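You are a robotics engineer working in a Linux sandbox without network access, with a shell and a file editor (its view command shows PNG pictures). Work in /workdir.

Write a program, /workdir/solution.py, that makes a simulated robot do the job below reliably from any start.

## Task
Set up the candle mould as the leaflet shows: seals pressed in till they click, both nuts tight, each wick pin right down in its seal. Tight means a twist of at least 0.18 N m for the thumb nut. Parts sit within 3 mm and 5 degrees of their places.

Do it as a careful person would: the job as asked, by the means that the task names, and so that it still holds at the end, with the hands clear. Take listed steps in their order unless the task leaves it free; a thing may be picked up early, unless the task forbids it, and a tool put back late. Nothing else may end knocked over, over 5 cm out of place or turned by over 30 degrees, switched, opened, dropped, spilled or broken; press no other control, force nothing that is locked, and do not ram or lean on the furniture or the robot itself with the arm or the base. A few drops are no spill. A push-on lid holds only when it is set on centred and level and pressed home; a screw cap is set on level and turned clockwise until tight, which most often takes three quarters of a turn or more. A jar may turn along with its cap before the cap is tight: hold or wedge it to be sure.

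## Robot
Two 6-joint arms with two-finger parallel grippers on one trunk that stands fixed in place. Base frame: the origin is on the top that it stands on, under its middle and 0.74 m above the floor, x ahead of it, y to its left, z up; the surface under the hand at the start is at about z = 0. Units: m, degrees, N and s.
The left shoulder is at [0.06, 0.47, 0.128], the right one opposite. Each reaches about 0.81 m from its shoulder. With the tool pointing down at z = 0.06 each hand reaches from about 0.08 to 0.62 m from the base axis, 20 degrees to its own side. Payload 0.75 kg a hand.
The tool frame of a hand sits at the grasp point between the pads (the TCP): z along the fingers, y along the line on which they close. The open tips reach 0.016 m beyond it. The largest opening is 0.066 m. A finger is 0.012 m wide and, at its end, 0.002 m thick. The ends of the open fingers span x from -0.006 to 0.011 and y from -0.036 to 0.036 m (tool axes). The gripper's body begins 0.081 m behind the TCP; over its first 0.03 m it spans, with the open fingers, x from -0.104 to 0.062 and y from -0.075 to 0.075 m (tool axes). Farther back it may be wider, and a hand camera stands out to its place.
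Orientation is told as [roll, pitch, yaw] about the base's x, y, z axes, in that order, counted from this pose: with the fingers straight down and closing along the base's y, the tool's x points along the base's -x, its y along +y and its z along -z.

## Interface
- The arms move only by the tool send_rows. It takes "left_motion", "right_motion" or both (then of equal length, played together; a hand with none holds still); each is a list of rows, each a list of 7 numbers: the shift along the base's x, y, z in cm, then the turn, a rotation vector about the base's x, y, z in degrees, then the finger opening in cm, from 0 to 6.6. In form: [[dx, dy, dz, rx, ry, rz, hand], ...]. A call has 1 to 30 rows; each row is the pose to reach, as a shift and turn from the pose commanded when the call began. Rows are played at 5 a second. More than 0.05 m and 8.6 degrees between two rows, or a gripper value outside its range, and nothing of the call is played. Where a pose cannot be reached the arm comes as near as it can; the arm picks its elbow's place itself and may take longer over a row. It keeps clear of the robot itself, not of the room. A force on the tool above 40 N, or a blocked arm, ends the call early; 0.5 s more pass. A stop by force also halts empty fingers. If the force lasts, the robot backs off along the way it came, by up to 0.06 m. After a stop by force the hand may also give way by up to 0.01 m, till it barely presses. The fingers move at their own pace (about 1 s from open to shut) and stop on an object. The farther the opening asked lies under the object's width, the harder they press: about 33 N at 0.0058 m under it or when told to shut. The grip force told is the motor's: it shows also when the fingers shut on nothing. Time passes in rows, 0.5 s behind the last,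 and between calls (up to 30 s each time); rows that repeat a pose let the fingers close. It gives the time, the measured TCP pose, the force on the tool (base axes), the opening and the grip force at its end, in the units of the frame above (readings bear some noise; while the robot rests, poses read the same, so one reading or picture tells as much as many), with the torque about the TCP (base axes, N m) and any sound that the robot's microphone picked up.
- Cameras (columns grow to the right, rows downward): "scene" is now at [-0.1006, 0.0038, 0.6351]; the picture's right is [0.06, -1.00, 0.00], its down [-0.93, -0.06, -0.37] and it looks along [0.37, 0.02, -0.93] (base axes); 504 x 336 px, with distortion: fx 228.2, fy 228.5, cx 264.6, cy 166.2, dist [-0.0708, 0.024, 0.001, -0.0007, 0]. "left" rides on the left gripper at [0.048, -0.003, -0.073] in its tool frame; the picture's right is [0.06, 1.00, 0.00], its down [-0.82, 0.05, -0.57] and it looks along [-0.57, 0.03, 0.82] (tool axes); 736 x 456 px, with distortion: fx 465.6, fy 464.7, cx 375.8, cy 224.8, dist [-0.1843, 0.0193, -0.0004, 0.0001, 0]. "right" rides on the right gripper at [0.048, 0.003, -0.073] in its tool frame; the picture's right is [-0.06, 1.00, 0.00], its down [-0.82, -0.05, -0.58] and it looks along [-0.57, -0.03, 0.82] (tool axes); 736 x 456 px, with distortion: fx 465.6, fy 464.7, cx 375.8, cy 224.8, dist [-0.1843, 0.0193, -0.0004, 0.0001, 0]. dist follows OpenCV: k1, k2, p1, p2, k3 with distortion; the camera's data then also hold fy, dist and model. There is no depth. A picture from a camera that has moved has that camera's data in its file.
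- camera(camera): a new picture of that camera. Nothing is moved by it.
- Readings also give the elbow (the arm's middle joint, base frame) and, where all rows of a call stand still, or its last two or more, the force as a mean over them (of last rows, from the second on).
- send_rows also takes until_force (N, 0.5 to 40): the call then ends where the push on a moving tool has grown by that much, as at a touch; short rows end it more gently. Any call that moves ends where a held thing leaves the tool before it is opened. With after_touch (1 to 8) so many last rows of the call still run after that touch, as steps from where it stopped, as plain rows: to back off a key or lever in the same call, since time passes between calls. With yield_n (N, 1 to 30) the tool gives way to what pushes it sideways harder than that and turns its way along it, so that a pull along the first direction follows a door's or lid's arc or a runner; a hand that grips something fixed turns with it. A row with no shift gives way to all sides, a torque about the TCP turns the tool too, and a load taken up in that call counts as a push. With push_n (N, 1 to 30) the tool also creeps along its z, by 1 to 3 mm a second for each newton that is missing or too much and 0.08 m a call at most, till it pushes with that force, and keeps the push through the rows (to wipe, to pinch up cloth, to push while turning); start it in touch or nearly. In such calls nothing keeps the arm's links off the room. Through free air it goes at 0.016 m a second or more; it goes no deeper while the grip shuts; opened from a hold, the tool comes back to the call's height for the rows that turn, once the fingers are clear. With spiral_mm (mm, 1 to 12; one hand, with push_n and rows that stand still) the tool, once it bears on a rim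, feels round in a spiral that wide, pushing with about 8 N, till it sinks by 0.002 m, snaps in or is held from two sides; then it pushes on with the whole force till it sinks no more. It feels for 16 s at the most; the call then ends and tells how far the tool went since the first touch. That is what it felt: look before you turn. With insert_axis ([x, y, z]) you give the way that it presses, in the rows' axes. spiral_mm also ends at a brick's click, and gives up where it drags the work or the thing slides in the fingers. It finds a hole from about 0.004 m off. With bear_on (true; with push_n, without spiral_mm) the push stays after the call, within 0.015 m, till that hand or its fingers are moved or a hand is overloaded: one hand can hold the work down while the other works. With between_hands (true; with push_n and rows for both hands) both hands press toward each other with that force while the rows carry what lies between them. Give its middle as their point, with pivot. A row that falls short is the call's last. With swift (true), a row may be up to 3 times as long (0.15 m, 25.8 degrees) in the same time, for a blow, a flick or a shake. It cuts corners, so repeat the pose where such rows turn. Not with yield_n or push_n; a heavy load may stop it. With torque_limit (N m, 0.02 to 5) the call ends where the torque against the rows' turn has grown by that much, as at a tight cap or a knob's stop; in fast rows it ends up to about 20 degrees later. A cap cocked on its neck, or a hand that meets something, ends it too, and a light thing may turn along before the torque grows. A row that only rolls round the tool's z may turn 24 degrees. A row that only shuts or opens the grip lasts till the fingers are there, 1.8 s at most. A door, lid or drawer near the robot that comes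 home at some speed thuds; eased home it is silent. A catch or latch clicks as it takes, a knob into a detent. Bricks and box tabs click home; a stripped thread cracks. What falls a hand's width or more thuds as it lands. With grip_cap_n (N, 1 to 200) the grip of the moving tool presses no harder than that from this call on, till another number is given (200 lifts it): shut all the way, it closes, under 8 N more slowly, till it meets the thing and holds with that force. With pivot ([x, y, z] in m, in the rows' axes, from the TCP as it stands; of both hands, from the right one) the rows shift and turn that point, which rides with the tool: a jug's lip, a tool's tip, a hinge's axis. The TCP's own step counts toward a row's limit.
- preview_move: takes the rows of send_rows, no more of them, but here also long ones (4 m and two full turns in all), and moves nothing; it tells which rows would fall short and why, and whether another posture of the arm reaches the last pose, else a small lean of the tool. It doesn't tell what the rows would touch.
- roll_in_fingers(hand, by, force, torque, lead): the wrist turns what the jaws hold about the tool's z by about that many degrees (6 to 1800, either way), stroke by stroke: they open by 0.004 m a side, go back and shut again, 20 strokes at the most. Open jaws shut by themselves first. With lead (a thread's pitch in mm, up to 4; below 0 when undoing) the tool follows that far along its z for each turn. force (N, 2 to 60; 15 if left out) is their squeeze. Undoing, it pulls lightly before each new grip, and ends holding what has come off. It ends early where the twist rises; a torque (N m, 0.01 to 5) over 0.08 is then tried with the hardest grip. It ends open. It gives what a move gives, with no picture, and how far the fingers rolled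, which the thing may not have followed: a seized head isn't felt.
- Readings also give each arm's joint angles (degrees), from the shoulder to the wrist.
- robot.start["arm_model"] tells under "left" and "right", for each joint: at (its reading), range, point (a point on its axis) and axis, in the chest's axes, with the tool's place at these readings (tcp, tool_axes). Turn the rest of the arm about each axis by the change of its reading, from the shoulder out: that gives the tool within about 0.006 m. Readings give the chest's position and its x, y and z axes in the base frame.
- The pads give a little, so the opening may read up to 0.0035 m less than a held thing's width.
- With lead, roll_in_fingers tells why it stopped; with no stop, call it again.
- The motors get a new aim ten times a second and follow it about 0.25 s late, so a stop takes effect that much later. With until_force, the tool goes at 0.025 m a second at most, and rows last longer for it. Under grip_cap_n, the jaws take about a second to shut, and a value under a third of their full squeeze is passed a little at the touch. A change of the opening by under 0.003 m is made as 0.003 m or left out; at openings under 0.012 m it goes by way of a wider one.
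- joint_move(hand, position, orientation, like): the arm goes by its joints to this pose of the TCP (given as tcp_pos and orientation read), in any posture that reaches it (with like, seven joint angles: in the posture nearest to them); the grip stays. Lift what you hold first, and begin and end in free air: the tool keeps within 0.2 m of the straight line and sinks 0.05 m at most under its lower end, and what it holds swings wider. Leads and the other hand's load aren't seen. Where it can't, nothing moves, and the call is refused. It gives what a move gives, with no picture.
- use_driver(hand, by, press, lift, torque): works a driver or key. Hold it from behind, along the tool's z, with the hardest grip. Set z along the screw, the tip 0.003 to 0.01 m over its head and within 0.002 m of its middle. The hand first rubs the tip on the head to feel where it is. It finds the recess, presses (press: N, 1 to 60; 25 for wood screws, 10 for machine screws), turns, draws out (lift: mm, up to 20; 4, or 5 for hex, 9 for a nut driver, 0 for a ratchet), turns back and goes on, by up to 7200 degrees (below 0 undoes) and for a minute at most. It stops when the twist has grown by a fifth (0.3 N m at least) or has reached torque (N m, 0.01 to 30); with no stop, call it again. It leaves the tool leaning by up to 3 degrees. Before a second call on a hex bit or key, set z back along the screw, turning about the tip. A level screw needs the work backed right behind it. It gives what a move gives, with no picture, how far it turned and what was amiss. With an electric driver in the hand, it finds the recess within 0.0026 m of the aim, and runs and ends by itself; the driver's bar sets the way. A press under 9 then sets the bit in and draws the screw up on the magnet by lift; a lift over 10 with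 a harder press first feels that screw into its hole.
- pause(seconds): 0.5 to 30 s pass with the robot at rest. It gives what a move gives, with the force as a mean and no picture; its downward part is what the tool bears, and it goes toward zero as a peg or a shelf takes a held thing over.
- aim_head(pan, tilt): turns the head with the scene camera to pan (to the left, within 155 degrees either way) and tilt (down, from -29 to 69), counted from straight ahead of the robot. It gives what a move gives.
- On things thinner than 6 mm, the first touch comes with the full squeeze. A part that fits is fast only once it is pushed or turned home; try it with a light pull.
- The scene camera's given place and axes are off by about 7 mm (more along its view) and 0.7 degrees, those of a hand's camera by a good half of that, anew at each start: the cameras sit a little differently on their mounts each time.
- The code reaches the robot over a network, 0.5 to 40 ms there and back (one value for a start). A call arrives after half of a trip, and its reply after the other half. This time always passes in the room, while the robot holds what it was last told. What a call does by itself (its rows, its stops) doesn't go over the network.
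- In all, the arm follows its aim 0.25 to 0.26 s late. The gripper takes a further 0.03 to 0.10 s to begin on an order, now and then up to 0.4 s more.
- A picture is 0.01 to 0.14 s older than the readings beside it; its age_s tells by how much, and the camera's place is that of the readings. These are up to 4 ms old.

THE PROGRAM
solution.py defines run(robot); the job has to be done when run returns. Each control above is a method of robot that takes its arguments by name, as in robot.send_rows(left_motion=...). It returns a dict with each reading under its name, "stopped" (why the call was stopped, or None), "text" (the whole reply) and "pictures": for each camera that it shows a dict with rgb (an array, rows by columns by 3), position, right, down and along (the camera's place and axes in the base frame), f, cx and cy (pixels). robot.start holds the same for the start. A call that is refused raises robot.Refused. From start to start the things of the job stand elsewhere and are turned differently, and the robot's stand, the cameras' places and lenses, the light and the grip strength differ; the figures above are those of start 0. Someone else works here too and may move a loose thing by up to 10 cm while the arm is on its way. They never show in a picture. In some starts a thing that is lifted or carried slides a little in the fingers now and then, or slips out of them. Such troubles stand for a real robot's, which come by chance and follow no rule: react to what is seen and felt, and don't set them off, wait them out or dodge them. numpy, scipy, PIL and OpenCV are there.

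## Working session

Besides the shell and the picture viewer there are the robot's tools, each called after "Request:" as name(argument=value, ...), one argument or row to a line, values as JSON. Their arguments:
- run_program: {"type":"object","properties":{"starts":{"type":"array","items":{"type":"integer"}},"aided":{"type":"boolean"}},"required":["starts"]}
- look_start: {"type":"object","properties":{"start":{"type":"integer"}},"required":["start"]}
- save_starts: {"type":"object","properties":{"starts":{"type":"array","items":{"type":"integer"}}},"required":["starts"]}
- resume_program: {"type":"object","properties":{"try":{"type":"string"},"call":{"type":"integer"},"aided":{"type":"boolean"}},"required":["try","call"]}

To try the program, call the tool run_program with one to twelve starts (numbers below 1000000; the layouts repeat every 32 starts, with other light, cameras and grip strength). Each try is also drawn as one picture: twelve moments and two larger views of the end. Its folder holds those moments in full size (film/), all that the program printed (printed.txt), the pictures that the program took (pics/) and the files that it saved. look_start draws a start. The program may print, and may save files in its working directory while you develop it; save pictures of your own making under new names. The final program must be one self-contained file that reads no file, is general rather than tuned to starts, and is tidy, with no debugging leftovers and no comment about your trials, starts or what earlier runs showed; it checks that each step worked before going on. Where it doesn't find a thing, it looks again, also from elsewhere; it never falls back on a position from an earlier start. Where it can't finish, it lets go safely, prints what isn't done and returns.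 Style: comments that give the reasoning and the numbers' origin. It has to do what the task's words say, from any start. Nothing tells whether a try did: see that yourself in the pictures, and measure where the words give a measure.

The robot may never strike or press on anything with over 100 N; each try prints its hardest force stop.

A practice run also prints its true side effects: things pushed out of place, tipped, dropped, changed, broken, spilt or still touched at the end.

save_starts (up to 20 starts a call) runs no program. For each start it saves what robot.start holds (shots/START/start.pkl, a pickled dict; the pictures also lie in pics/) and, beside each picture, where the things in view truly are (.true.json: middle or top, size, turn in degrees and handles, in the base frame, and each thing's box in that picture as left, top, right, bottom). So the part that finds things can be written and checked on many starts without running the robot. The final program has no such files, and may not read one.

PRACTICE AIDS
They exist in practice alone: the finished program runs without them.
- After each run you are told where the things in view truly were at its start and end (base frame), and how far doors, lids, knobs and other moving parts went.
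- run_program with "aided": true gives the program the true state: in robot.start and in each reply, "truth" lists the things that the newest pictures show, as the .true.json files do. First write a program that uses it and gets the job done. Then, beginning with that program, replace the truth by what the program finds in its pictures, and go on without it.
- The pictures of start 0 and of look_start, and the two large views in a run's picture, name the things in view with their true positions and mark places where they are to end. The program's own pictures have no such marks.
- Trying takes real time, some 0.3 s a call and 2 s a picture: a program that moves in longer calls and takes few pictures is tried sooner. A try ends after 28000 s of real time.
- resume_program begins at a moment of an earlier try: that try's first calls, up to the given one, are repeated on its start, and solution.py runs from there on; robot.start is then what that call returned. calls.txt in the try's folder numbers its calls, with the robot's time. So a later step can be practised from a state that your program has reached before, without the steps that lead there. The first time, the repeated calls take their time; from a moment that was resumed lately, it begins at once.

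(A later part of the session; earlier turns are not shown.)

View /workdir/v/a.png

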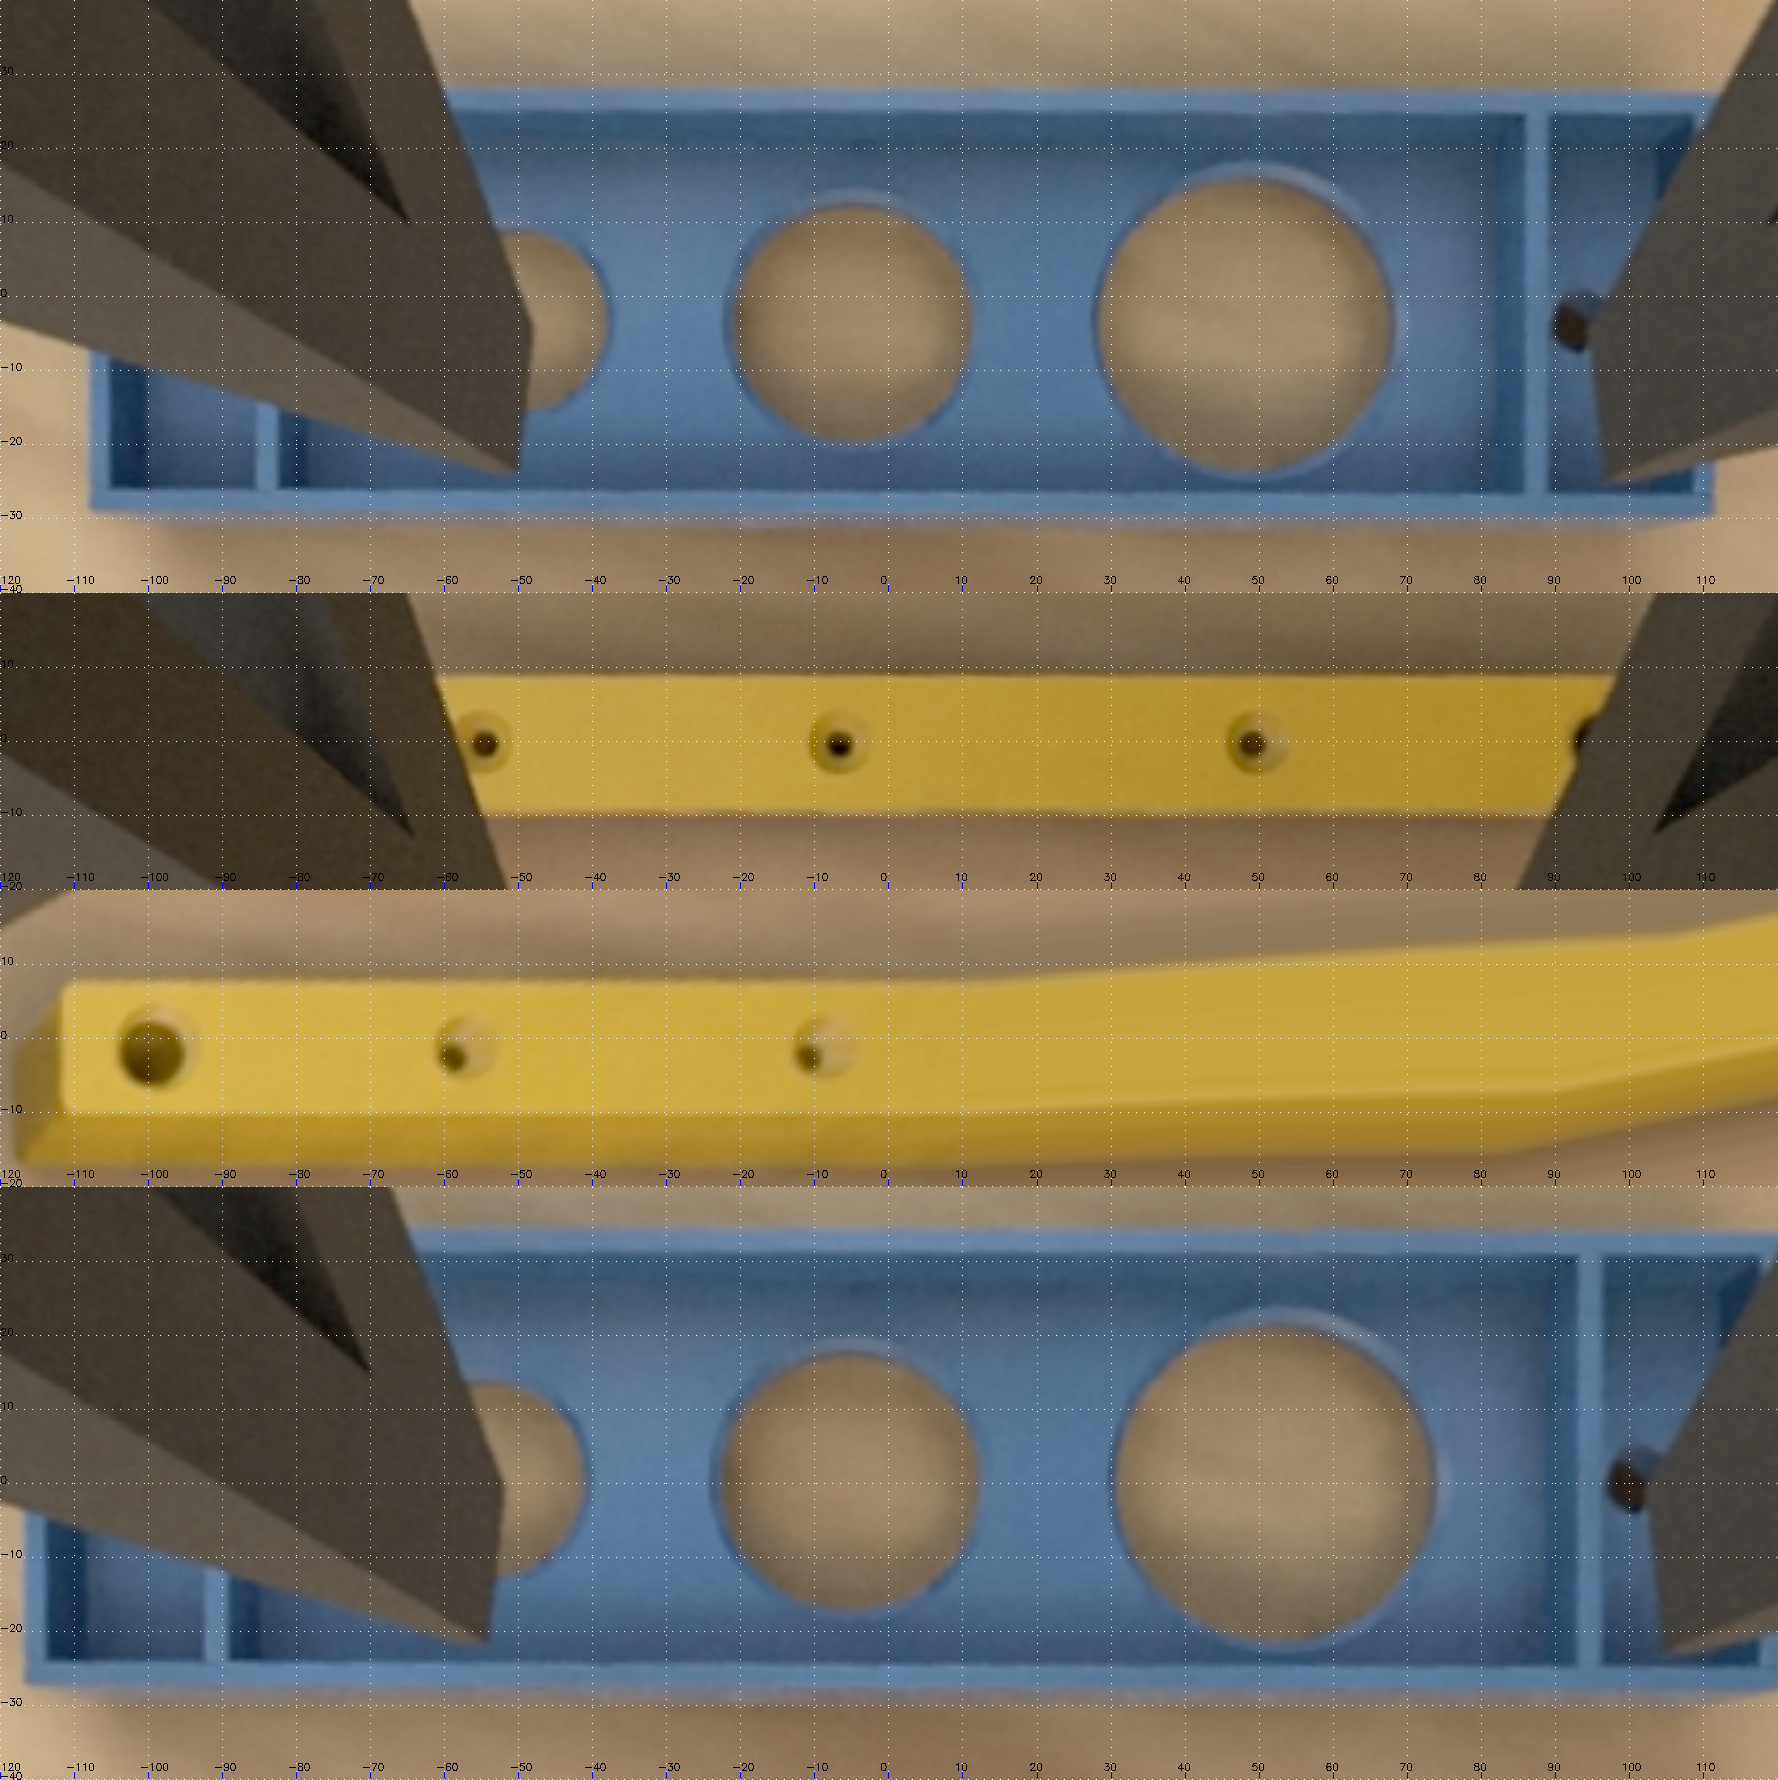

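View /workdir/v/b.png

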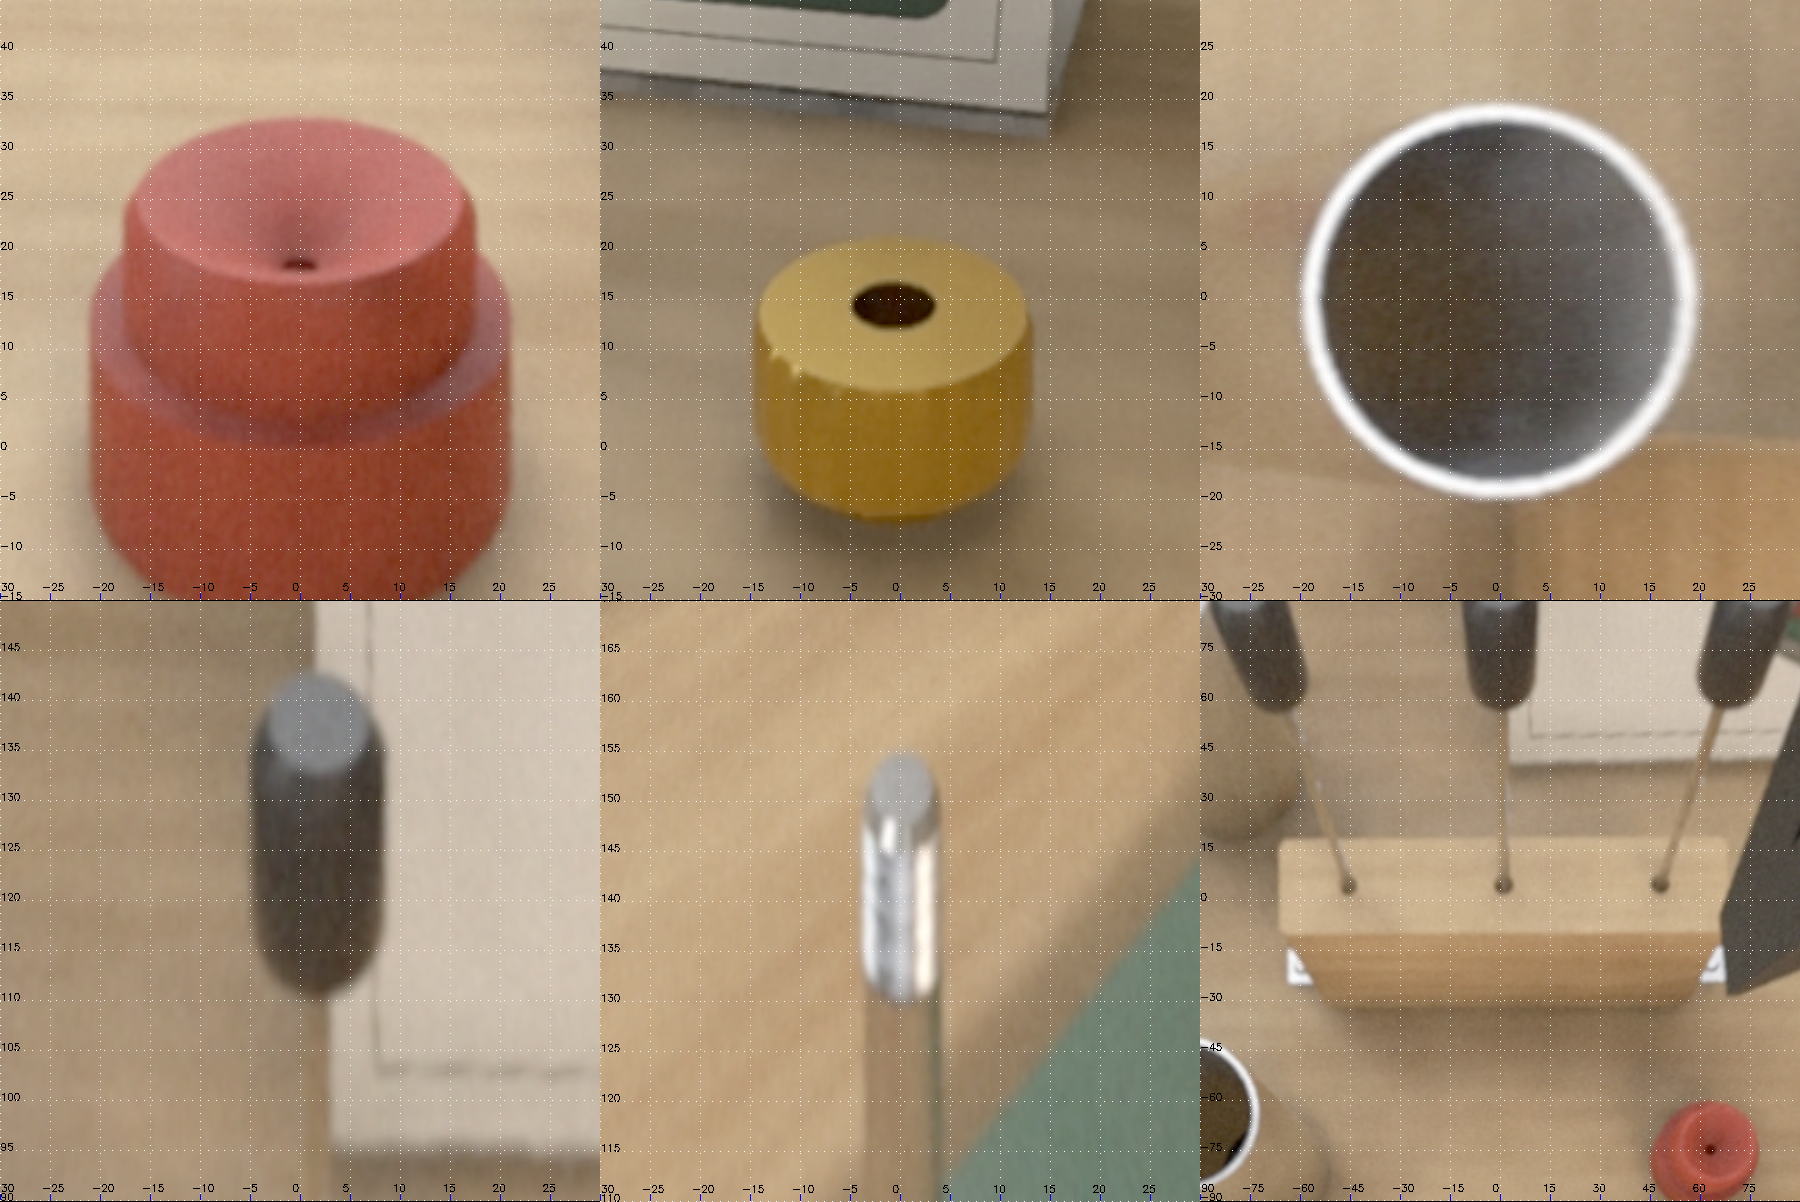

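```bash
cd /workdir; ls; ls dev runs v; cat dev/explib.py; cat dev/vis0.py
```

```text
dev
mont.py
pics
runs
sheet.py
shots
solution.py
start0
v
dev:
calib.pkl
chk.py
e1.py
e2.py
e3.py
explib.py
fing0.py
fing1.py
fitbase.py
fiterr.py
fric.py
fric2.py
geo1.py
kin.py
plot.py
vis0.py

runs:
002_start1
004_start5
005_start3
006_start3
007_start3
008_start3
008_start36

v:
a.png
b.png
import numpy as np, pickle, time
from scipy.spatial.transform import Rotation as Rot
R0=np.diag([-1.,1,-1])
def rpy(r,p,y): return Rot.from_euler('xyz',[r,p,y],degrees=True).as_matrix()@R0
def torpy(R): return Rot.from_matrix(R@R0).as_euler('xyz',degrees=True)
CAM=np.array([0.048,0,-0.073]); ALONG=np.array([-0.574,0,0.819])
class B:
    def __init__(s,robot):
        s.r=robot; s.last=robot.start; s.log=[('start',{},robot.start,None)]
        s.cmd={h:s.pose(h) for h in('left','right')}; s.g={h:6.6 for h in('left','right')}
    def pose(s,h): return np.array(s.last[h+'_tcp_pos']), rpy(*s.last[h+'_orientation'])
    def call(s,name,**k):
        r=getattr(s.r,name)(**k)
        if 'left_tcp_pos' in r: s.last=r
        s.log.append((name,k,r,dict(s.cmd)))
        return r
    def jm(s,h,p,R):
        s.cmd[h]=(np.array(p,float),R)
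        r=s.call('joint_move',hand=h,position=[float(x) for x in p],orientation=[float(x) for x in torpy(R)])
        s.say(h)
    def say(s,h):
        p,R=s.cmd[h]; l=s.last
        print(len(s.log)-1,h,'cmd',np.round(p,4),np.round(torpy(R),1),'err',np.round((np.array(l[h+'_tcp_pos'])-p)*1000,1),l[h+'_orientation'],l['stopped'],l[h+'_force'],l[h+'_opening'],l.get('sound',''))
    def go(s,h,p,R=None,g=None,step=0.03,hold=0,**k):
        p0,Rc=s.cmd[h]
        if R is None: R=Rc
        if g is not None: s.g[h]=g
        d=np.array(p)-p0; w=Rot.from_matrix(R@Rc.T).as_rotvec(degrees=True)
        n=int(max(np.linalg.norm(d)/step,np.linalg.norm(w)/7))+1
        if n+hold>30:
            s.go(h,p0+d/2,Rot.from_rotvec(w/2,degrees=True).as_matrix()@Rc,step=step); return s.go(h,p,R,step=step,hold=hold,**k)
        rows=[[*(d*100*i/n),*(w*i/n),s.g[h]] for i in list(range(1,n+1))+[n]*hold]
        s.cmd[h]=(np.array(p,float),R)
        r=s.call('send_rows',**{h+'_motion':[[float(x) for x in r] for r in rows]},**k)
        s.say(h); return r
    def look(s,h,pt,R,dist):
        p=np.array(pt)-R@(CAM+ALONG*dist)
        s.go(h,p,R); return s.cam(h)
    def cam(s,c): return s.call('camera',camera=c)
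    def save(s): pickle.dump(s.log,open('log.pkl','wb'))
def run(robot):
    b=B(robot); t=time.time()
    try: exp(b)
    finally: b.save(); print('real',time.time()-t)

SH={'left':np.array([0.06,0.47,0.128]),'right':np.array([0.06,-0.47,0.128])}
LU=np.hypot(0.06,0.3); A0=np.arctan2(0.06,0.3); LF=0.3; LW=0.1997
def wrist_dist(h,p,R): return np.linalg.norm(np.array(p)-R[:,2]*LW-SH[h])
def azt(az,tilt,roll=0): # azimuth of the lean, lean, roll about tool z
    return Rot.from_euler('z',az,degrees=True).as_matrix()@rpy(0,-tilt,0)@Rot.from_euler('z',roll,degrees=True).as_matrix()
import numpy as np, cv2, pickle
from scipy.spatial.transform import Rotation as Rot
from scipy.optimize import least_squares
def T(R=np.eye(3),p=(0,0,0)):
    M=np.eye(4); M[:3,:3]=R; M[:3,3]=p; return M
def inv(M): return T(M[:3,:3].T,-M[:3,:3].T@M[:3,3])
def rv(w): return cv2.Rodrigues(np.asarray(w,float))[0]
def ex(x): return T(rv(x[3:6]),x[:3])
def lg(M): return np.r_[M[:3,3],Rot.from_matrix(M[:3,:3]).as_rotvec()]
def ap(M,P): return np.asarray(P)@M[:3,:3].T+M[:3,3]
R0=np.diag([-1.,1,-1])
def rpy(r,p,y): return Rot.from_euler('xyz',[r,p,y],degrees=True).as_matrix()@R0
def Rz(d): return rv([0,0,np.radians(d)])
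class View:
    def __init__(s,pic):
        s.rgb=pic['rgb']; s.f=np.array([pic['f'],pic['fy']]); s.c=np.array([pic['cx'],pic['cy']]); s.d=np.array(pic['dist'],float)
        U,_,V=np.linalg.svd(np.array([pic['right'],pic['down'],pic['along']]).T)
        s.T=T(U@V,pic['position'])
        s.im=cv2.GaussianBlur(s.rgb.astype(np.float32),(0,0),0.8); s.h,s.w=s.rgb.shape[:2]
        s.mask=np.zeros((s.h,s.w),np.uint8)
    def px(s,P):
        P=np.asarray(P); z=np.maximum(P[...,2],1e-4); x=P[...,0]/z; y=P[...,1]/z; r=np.minimum(x*x+y*y,2.0); k1,k2,p1,p2,k3=s.d
        g=1+k1*r+k2*r*r
        return np.stack([x*g+2*p1*x*y+p2*(r+2*x*x),y*g+p1*(r+2*y*y)+2*p2*x*y],-1)*s.f+s.c
    def ray(s,uv):
        K=np.array([[s.f[0],0,s.c[0]],[0,s.f[1],s.c[1]],[0,0,1]])
        q=cv2.undistortPointsIter(np.asarray(uv,float).reshape(-1,1,2),K,s.d,None,None,(3,30,1e-8)).reshape(-1,2)
        return np.c_[q,np.ones(len(q))]
    def samp(s,im,uv):
        sh=uv.shape[:-1]; u=uv.reshape(sh[0],-1,2).astype(np.float32)
        o=cv2.remap(im,u[...,0],u[...,1],cv2.INTER_LINEAR,borderMode=cv2.BORDER_REPLICATE)
        return o.reshape(sh+im.shape[2:])
def circ(c,r,n=48,a0=0,a1=2*np.pi):
    a=a0+(np.arange(n)+.5)/n*(a1-a0); return np.array(c)+r*np.c_[np.cos(a),np.sin(a),0*a], np.c_[-np.sin(a),np.cos(a),0*a]
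def line(a,b,n):
    a=np.array(a,float);b=np.array(b,float); t=(np.arange(n)+.5)/n; return a+t[:,None]*(b-a), np.tile((b-a)/np.linalg.norm(b-a),(n,1))
def sil(c,r,z0,z1,eye,n):
    d=eye[:2]-np.array(c[:2]); L=np.linalg.norm(d); a=np.arctan2(d[1],d[0]); b=np.arccos(min(r/L,1)); o=[]
    for s in(1,-1):
        q=np.array(c[:2])+r*np.array([np.cos(a+s*b),np.sin(a+s*b)]); o.append(line([*q,z0],[*q,z1],n) if s<0 else line([*q,z1],[*q,z0],n))
    return o
def hit_cyl(P,eye,c,r,z0,z1):
    d=eye-P; o=P[:,:2]-c[:2]; a=(d[:,:2]**2).sum(1)+1e-12; b=(o*d[:,:2]).sum(1); cc=(o*o).sum(1)-r*r; D=b*b-a*cc; s=np.sqrt(np.maximum(D,0))
    ta=(z0-P[:,2])/(d[:,2]+1e-12); tb=(z1-P[:,2])/(d[:,2]+1e-12)
    lo=np.maximum.reduce([(-b-s)/a,np.minimum(ta,tb),0*a]); hi=np.minimum.reduce([(-b+s)/a,np.maximum(ta,tb),0*a+1])
    return (D>0)&(hi>lo)
def hit_box(P,eye,lo,hi):
    d=eye-P+1e-12; ta=(np.array(lo)-P)/d; tb=(np.array(hi)-P)/d
    return np.minimum(np.maximum(ta,tb).min(1),1)>np.maximum(np.minimum(ta,tb).max(1),0)
def search(v,M,P,Tn,rng,im=None,pol=None):
    """edge search; returns uv of the edge, normals, strength"""
    im=v.im if im is None else im
    uv=v.px(ap(M,P)); t=v.px(ap(M,P+Tn*1e-4))-uv; t/=np.linalg.norm(t,axis=1,keepdims=True)+1e-12; n=np.c_[t[:,1],-t[:,0]]
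    st=0.5; k=np.arange(-rng-1,rng+1.01,st)
    g=uv[:,None,None]+k[None,:,None,None]*n[:,None,None]+np.array([-1.5,0,1.5])[None,None,:,None]*t[:,None,None]
    pr=v.samp(im,g).mean(2); pr=pr.reshape(len(P),len(k),-1)
    G=np.linalg.norm(pr[:,2:]-pr[:,:-2],axis=2); kk=k[1:-1]
    if pol is not None: G=G*((pr[:,2:]-pr[:,:-2]).sum(2)*pol[:,None]>=0)
    pk=(G[:,1:-1]>=G[:,2:])&(G[:,1:-1]>G[:,:-2])
    sc=np.where(pk,np.sqrt(G[:,1:-1])*np.exp(-0.5*(kk[1:-1]/(0.7*rng))**2),0); j=sc.argmax(1)+1; i=np.arange(len(P))
    a,b,c=G[i,j-1],G[i,j],G[i,j+1]; off=kk[j]+st*np.clip(0.5*(a-c)/(a-2*b+c-1e-9),-1,1)
    ok=(sc.max(1)>0)&(uv[:,0]>3)&(uv[:,0]<v.w-4)&(uv[:,1]>3)&(uv[:,1]<v.h-4)&(v.samp(v.mask,uv[:,None])[:,0]==0)&(ap(M,P)[:,2]>0.01)
    return uv+off[:,None]*n,n,b*ok
def load(run):
    log=pickle.load(open(f'/workdir/runs/{run}/log.pkl','rb')); out=[]; last=log[0][2]
    for i,e in enumerate(log):
        if 'left_tcp_pos' in e[2]: last=e[2]
        for c,p in (e[2].get('pictures') or {}).items():
            v=View(p); v.name=c; v.i=i; v.read=last; v.cmd=e[3]; out.append(v)
    return out
def draw(v,items,scale=2,flip=True):
    im=cv2.resize((255*(v.rgb[:,:,::-1]/255.)**0.7).astype(np.uint8),None,fx=scale,fy=scale,interpolation=cv2.INTER_CUBIC)
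    for uv,col in items:
        for p in np.asarray(uv).reshape(-1,2):
            if abs(p).max()<3000: cv2.circle(im,tuple(int(x*16) for x in (p+.5)*scale-.5),14,col,-1,cv2.LINE_AA,4)
    return np.ascontiguousarray(im[::-1,::-1]) if flip and v.name!='scene' else im
```

```bash
cd /workdir; cat dev/kin.py; cat dev/fitbase.py; cat dev/fing1.py; cat sheet.py
```

```text
from vis0 import *
SIDE={'left':1,'right':-1}
def chain(h,q):
    """q: 6 joint readings in rad -> list of (point, axis), tool pose"""
    s=SIDE[h]; M=T(p=[.06,.47*s,.128]); out=[]
    for off,ax,a in zip([(0,0,0),(0,0,0),(.05955,0,.3),(0,0,.2),(0,0,.1),(0,0,.1047)],[(0,0,-s),(0,1,0),(0,1,0),(0,0,-s),(0,1,0),(0,0,-s)],q):
        M=M@T(rv(np.array(ax)*a),off); out.append((M[:3,3].copy(),M[:3,:3]@np.array(ax,float),M.copy()))
    return out,M@T(p=[0,0,.095])
def qof(r,h): return np.radians(np.delete(r[h+'_joint angles'],2))
if 0:
    C=pickle.load(open('/workdir/dev/calib.pkl','rb'))
    for h,i,Tr,Tt,r,cmd,e in C[::5]:
        M=chain(h,qof(r,h))[1]; Mr=T(rpy(*r[h+'_orientation']),r[h+'_tcp_pos']); d=lg(inv(Mr)@M); print(h,np.round(d[:3]*1000,2),np.round(np.degrees(d[3:]),2),np.round(lg(inv(Mr)@Tr),4))
def jac(h,q):
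    J,M=chain(h,q); return np.array([np.r_[np.cross(a,M[:3,3]-p),a] for p,a,_ in J]).T
def ik(h,M,q):
    for _ in range(20):
        C=chain(h,q)[1]; e=np.r_[M[:3,3]-C[:3,3],Rot.from_matrix(M[:3,:3]@C[:3,:3].T).as_rotvec()]
        J=jac(h,q); q=q+np.linalg.solve(J.T@J+1e-8*np.eye(6),J.T@e)
        if abs(e).max()<1e-7: break
    return q
MASS=[(1,.79,(.02,0,.2)),(2,.32,(0,0,.105)),(3,.41,(0,0,.05)),(4,.115,(0,0,.047)),(5,.6,(-.008,0,0.0))]
def grav(h,q):
    J,M=chain(h,q); t=np.zeros(6)
    for k,m,c in MASS:
        P=ap(J[k][2],c)
        for j in range(k+1): t[j]+=J[j][1]@np.cross(P-J[j][0],[0,0,-9.81*m])
    return t
import sys; sys.path.insert(0,'/workdir/dev'); sys.path.insert(0,'/workdir')
from vis0 import *
from sheet import sheet
S=dict(L=.115,W=.04,H=.018,rc=.008,x1=-.057,x2=-.008,x3=.049,r1=.0175,r2=.0215,r3=.0255,px=.098,pr=.004,ph=.152)
def model(S,eye):
    L,W,H,rc=S['L'],S['W'],S['H'],S['rc']; E=[]
    for z in (H,0):
        for s in(1,-1):
            E+= [line([-s*(L-rc),-s*W,z],[s*(L-rc),-s*W,z],30),line([s*L,-s*(W-rc),z],[s*L,s*(W-rc),z],12)]
        for k,(a,b) in enumerate([(1,1),(-1,1),(-1,-1),(1,-1)]): E.append(circ([a*(L-rc),b*(W-rc),z],rc,3,k*np.pi/2,(k+1)*np.pi/2))
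    n0=sum(len(e[0]) for e in E)
    for k in'123': E.append(circ([S['x'+k],0,H],S['r'+k],36))
    for s in(1,-1): E+=sil([s*S['px'],0],S['pr'],H+.002,.149,eye,20)
    P=np.vstack([e[0] for e in E]); Tn=np.vstack([e[1] for e in E])
    out=np.c_[Tn[:,1],-Tn[:,0],0*Tn[:,0]]; front=((eye-P)*out).sum(1)>0
    vis=np.ones(len(P),bool); vis[:n0]=(P[:n0,2]>0.001)|front[:n0]
    for s in(1,-1):
        h=hit_cyl(P,eye,np.array([s*S['px'],0]),S['pr']+.0015,H,.153); h[-80:]=False; vis&=~h
    return P,Tn,vis
def fingermask(V):
    m=np.median(np.array([v.im.max(2) for v in V]),0); mx=np.max(np.array([v.im.max(2) for v in V]),0)
    return cv2.dilate((mx<70).astype(np.uint8),np.ones((9,9),np.uint8))
def fit(v,M,S,rngs=(12,8,5,3,2)):
    for rng in rngs:
        P,Tn,vis=model(S,inv(M)[:3,3]); pol=np.zeros(len(P)); pol[-188:-80]=-1; q,n,g=search(v,M,P,Tn,rng,pol=pol); w=np.minimum(g/4,1)*vis
        f=lambda x:w*((v.px(ap(M@ex(x),P))-q)*n).sum(1)
        r=least_squares(f,np.zeros(6),loss='cauchy',f_scale=max(rng/5,.4),x_scale=[.001]*3+[.01]*3,max_nfev=8); M=M@ex(r.x)
    return M,q,n,w,r.fun
def coarse(v,M):
    im=v.im; gr=np.clip((im[...,1]-im[...,0])/(im.sum(2)+10)*30,-1,1)*(1-v.mask)
    P=np.array([[a*.115,b*.04,z] for a in(1,-1) for b in(1,-1) for z in(0,.016)]); uv=v.px(ap(M,P))
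    t=np.zeros((v.h,v.w),np.float32); cv2.fillConvexPoly(t,cv2.convexHull(uv.astype(np.int32)),1)
    R=70; sc=cv2.matchTemplate(cv2.copyMakeBorder(gr.astype(np.float32),R,R,R,R,cv2.BORDER_CONSTANT),t,cv2.TM_CCORR)
    j,i=np.unravel_index(sc.argmax(),sc.shape); d=(np.array([i,j])-R)/v.f
    return T(rv([-d[1],d[0],0]))@M
if __name__=='__main__':
    V=[v for v in load('007_start3') if 0<v.i<92]
    for h in('left','right'):
        m=fingermask([v for v in V if v.name==h])
        for v in V:
            if v.name==h: v.mask=m
    B=T(Rz(-90),[.305,-.03,0])
    for v in V: v.M=fit(v,coarse(v,inv(v.T)@B),S)[0]
    keys=['W','H','rc','x1','x2','x3','r1','r2','r3','px','pr']
    for it in range(8):
        for v in V: v.M,v.q,v.n,v.wt,v.res=fit(v,v.M,S,(4,3,2))
        # Gauss-Newton with poses marginalised
        A=0;b=0
        for v in V:
            eye=inv(v.M)[:3,3]
            def f(x):
                S2=dict(S)
                for k,d in zip(keys,x[6:]): S2[k]+=d
                return v.wt*((v.px(ap(v.M@ex(x),model(S2,eye)[0]))-v.q)*v.n).sum(1)
            n=6+len(keys); r=f(np.zeros(n)); J=np.array([(f(e*1e-6)-r)/1e-6 for e in np.eye(n)]).T; w=1/(1+(r/.5)**2); Hh=J.T@(J*w[:,None]); g=J.T@(w*r)
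            K=Hh[6:,:6]@np.linalg.inv(Hh[:6,:6]); A=A+Hh[6:,6:]-K@Hh[:6,6:]; b=b+g[6:]-K@g[:6]
        for k,d in zip(keys,-np.linalg.solve(A,b)): S[k]+=d
        print({k:round(float(S[k])*1000,2) for k in keys},np.round(np.mean([np.median(abs(v.res[v.wt>.5])) for v in V]),3))
    if 0: sheet([draw(v,[(v.px(ap(v.M,model(S,inv(v.M)[:3,3])[0]))[v.wt>0],(0,0,255))])[100:800,300:1200] for v in V[::8]],2,'/workdir/v/a.png')
    pickle.dump([(v.name,v.i,v.T,B@inv(v.M),v.read,v.cmd,np.median(abs(v.res[v.wt>.5]))) for v in V],open('/workdir/dev/calib.pkl','wb'))
    for v in V:
        d=lg(inv(v.T)@B@inv(v.M)); print(v.name,v.i,np.round(d[:3]*1000,1),np.round(np.degrees(d[3:]),2),round(np.median(abs(v.res[v.wt>.5])),2))
import sys; sys.path.insert(0,'/workdir')
from kin import *
from sheet import sheet
np.set_printoptions(linewidth=200,suppress=True,precision=2)
V=[]
for s in range(32):
    d=pickle.load(open(f'/workdir/shots/{s}/start.pkl','rb'))
    for h in('left','right'):
        v=View(d['pictures'][h]); v.name=h; v.read=d; v.key=(s,h); V.append(v)
V+=[v for v in load('007_start3') if v.i in(113,115,117)]
for v in V:
    if not hasattr(v,'key'): v.key=(3,'left')
    h=v.name; v.Mn=inv(T(rpy(*v.read[h+'_orientation']),v.read[h+'_tcp_pos']))@v.T; v.o=v.read[h+'_opening']

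N={}
for v in V[:64]: N[v.key]=v.Mn
# vertices for the finger on +y, y measured from half the opening
X=np.array([[6,0,17],[-6,0,17],[-22,3.5,-25],[6,1.5,17],[19,16,-20]])*1e-3
def model(X,o):
    E=[]
    for s in(1,-1):
        Y=(X+[0,o/2,0])*[1,s,1]
        f=lambda a,b,n,t0=.12,t1=.88:line(*( (a+(b-a)*t0,a+(b-a)*t1) if s>0 else (a+(b-a)*t1,a+(b-a)*t0)),n)
        E+=[f(Y[0],Y[1],8),f(Y[1],Y[2],24,.04,1),f(Y[4],Y[3],24,0,.96)]
    return np.vstack([e[0] for e in E]),np.vstack([e[1] for e in E])
for h in("left","right"):
    a=np.array([lg(N[k]) for k in N if k[1]==h]); print(a.mean(0)*[1e3,1e3,1e3,57.296,57.296,57.296],a.std(0)*[1e3,1e3,1e3,57,57,57]); print(np.round(a.mean(0),4).tolist())
    for k in N:
        if k[1]==h: N[k]=ex(a.mean(0))
mx={k:np.zeros(6) for k in N}
def M_(v,x): return inv(N[v.key]@ex(x))
def meas(v,rng):
    P,Tn=model(X,v.o); v.lim=cv2.GaussianBlur(v.rgb.astype(np.float32).mean(2),(0,0),.8)
    v.q,v.n,g=search(v,M_(v,mx[v.key]),P,Tn,rng,im=v.lim,pol=np.full(len(P),POL)); v.wt=np.minimum(g/6,1)
def res(v,x,X): return v.wt*((v.px(ap(M_(v,x),model(X,v.o)[0]))-v.q)*v.n).sum(1)
POL=-1
PR=np.array([.003]*3+[.005]*3)
for it,rng in enumerate([40,30,20,12,8,5,3,3,2,2]):
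    A=np.eye(15)/.003**2*.01;b=np.zeros(15)
    blocks={}
    for v in V:
        meas(v,rng)
    for inner in range(3):
        A=np.eye(15)/.003**2;b=np.zeros(15); blocks={k:[np.diag(np.r_[1/PR**2,np.zeros(15)]),np.r_[mx[k]/PR**2,np.zeros(15)]] for k in N}
        for v in V:
            f=lambda z:res(v,mx[v.key]+z[:6],X+z[6:].reshape(5,3)); r=f(np.zeros(21)); J=np.array([(f(e*1e-6)-r)/1e-6 for e in np.eye(21)]).T
            w=1/(1+(r/max(rng/3,.5))**2)/max(rng/3,1)**2; blocks[v.key][0]+=J.T@(J*w[:,None]); blocks[v.key][1]+=J.T@(w*r)
        for H,g in blocks.values():
            K=H[6:,:6]@np.linalg.inv(H[:6,:6]); A+=H[6:,6:]-K@H[:6,6:]; b+=g[6:]-K@g[:6]
        d=-np.linalg.solve(A,b); X=X+d.reshape(5,3)
        for k,(H,g) in blocks.items(): mx[k]=mx[k]-np.linalg.solve(H[:6,:6],g[:6]+H[:6,6:]@d)
    print(rng,(X*1000).ravel(),np.mean([np.median(abs(res(v,mx[v.key],X))) for v in V]),np.mean([v.wt.mean() for v in V]))
a=np.array(list(mx.values())); print(a.mean(0)*[1e3,1e3,1e3,57,57,57],a.std(0)*[1e3,1e3,1e3,57,57,57],abs(a).max(0)*[1e3,1e3,1e3,57,57,57])
for h in('left','right'): print(mx[(3,h)]*[1e3,1e3,1e3,57,57,57])
sheet([draw(v,[(v.px(ap(M_(v,mx[v.key]),model(X,v.o)[0])),(0,0,255))],1,False) for v in V[:3]+V[-3:]],2,'/workdir/v/a.png')
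import sys,cv2,numpy as np,pickle
def pics(run):
    log=pickle.load(open(f'/workdir/runs/{run}/log.pkl','rb'))
    out=[]
    for i,e in enumerate(log):
        for c,p in (e[2].get('pictures') or {}).items():
            if i>0: out.append((i,c,p,e[2]))
    return out
def sheet(ims,cols,out,scale=1):
    ims=[cv2.resize(i,None,fx=scale,fy=scale,interpolation=cv2.INTER_CUBIC if scale>1 else cv2.INTER_AREA) if scale!=1 else i for i in ims]
    h=max(i.shape[0] for i in ims); w=max(i.shape[1] for i in ims); rows=(len(ims)+cols-1)//cols
    M=np.zeros((rows*h,cols*w,3),np.uint8)
    for k,i in enumerate(ims): M[k//cols*h:k//cols*h+i.shape[0],k%cols*w:k%cols*w+i.shape[1]]=i
    cv2.imwrite(out,M)
if __name__=='__main__':
    run,out,cols=sys.argv[1:4]; sel=[int(x) for x in sys.argv[4:]]
    ims=[]
    for i,c,p,r in pics(run):
        if sel and i not in sel: continue
        im=p['rgb'][:,:,::-1]
        if c!='scene': im=im[::-1,::-1]
        im=np.ascontiguousarray((255*(im/255.)**0.75).astype(np.uint8)); cv2.putText(im,f'{i} {c}',(4,14),0,0.5,(0,255,255),1); ims.append(im)
    sheet(ims,int(cols),out)
```

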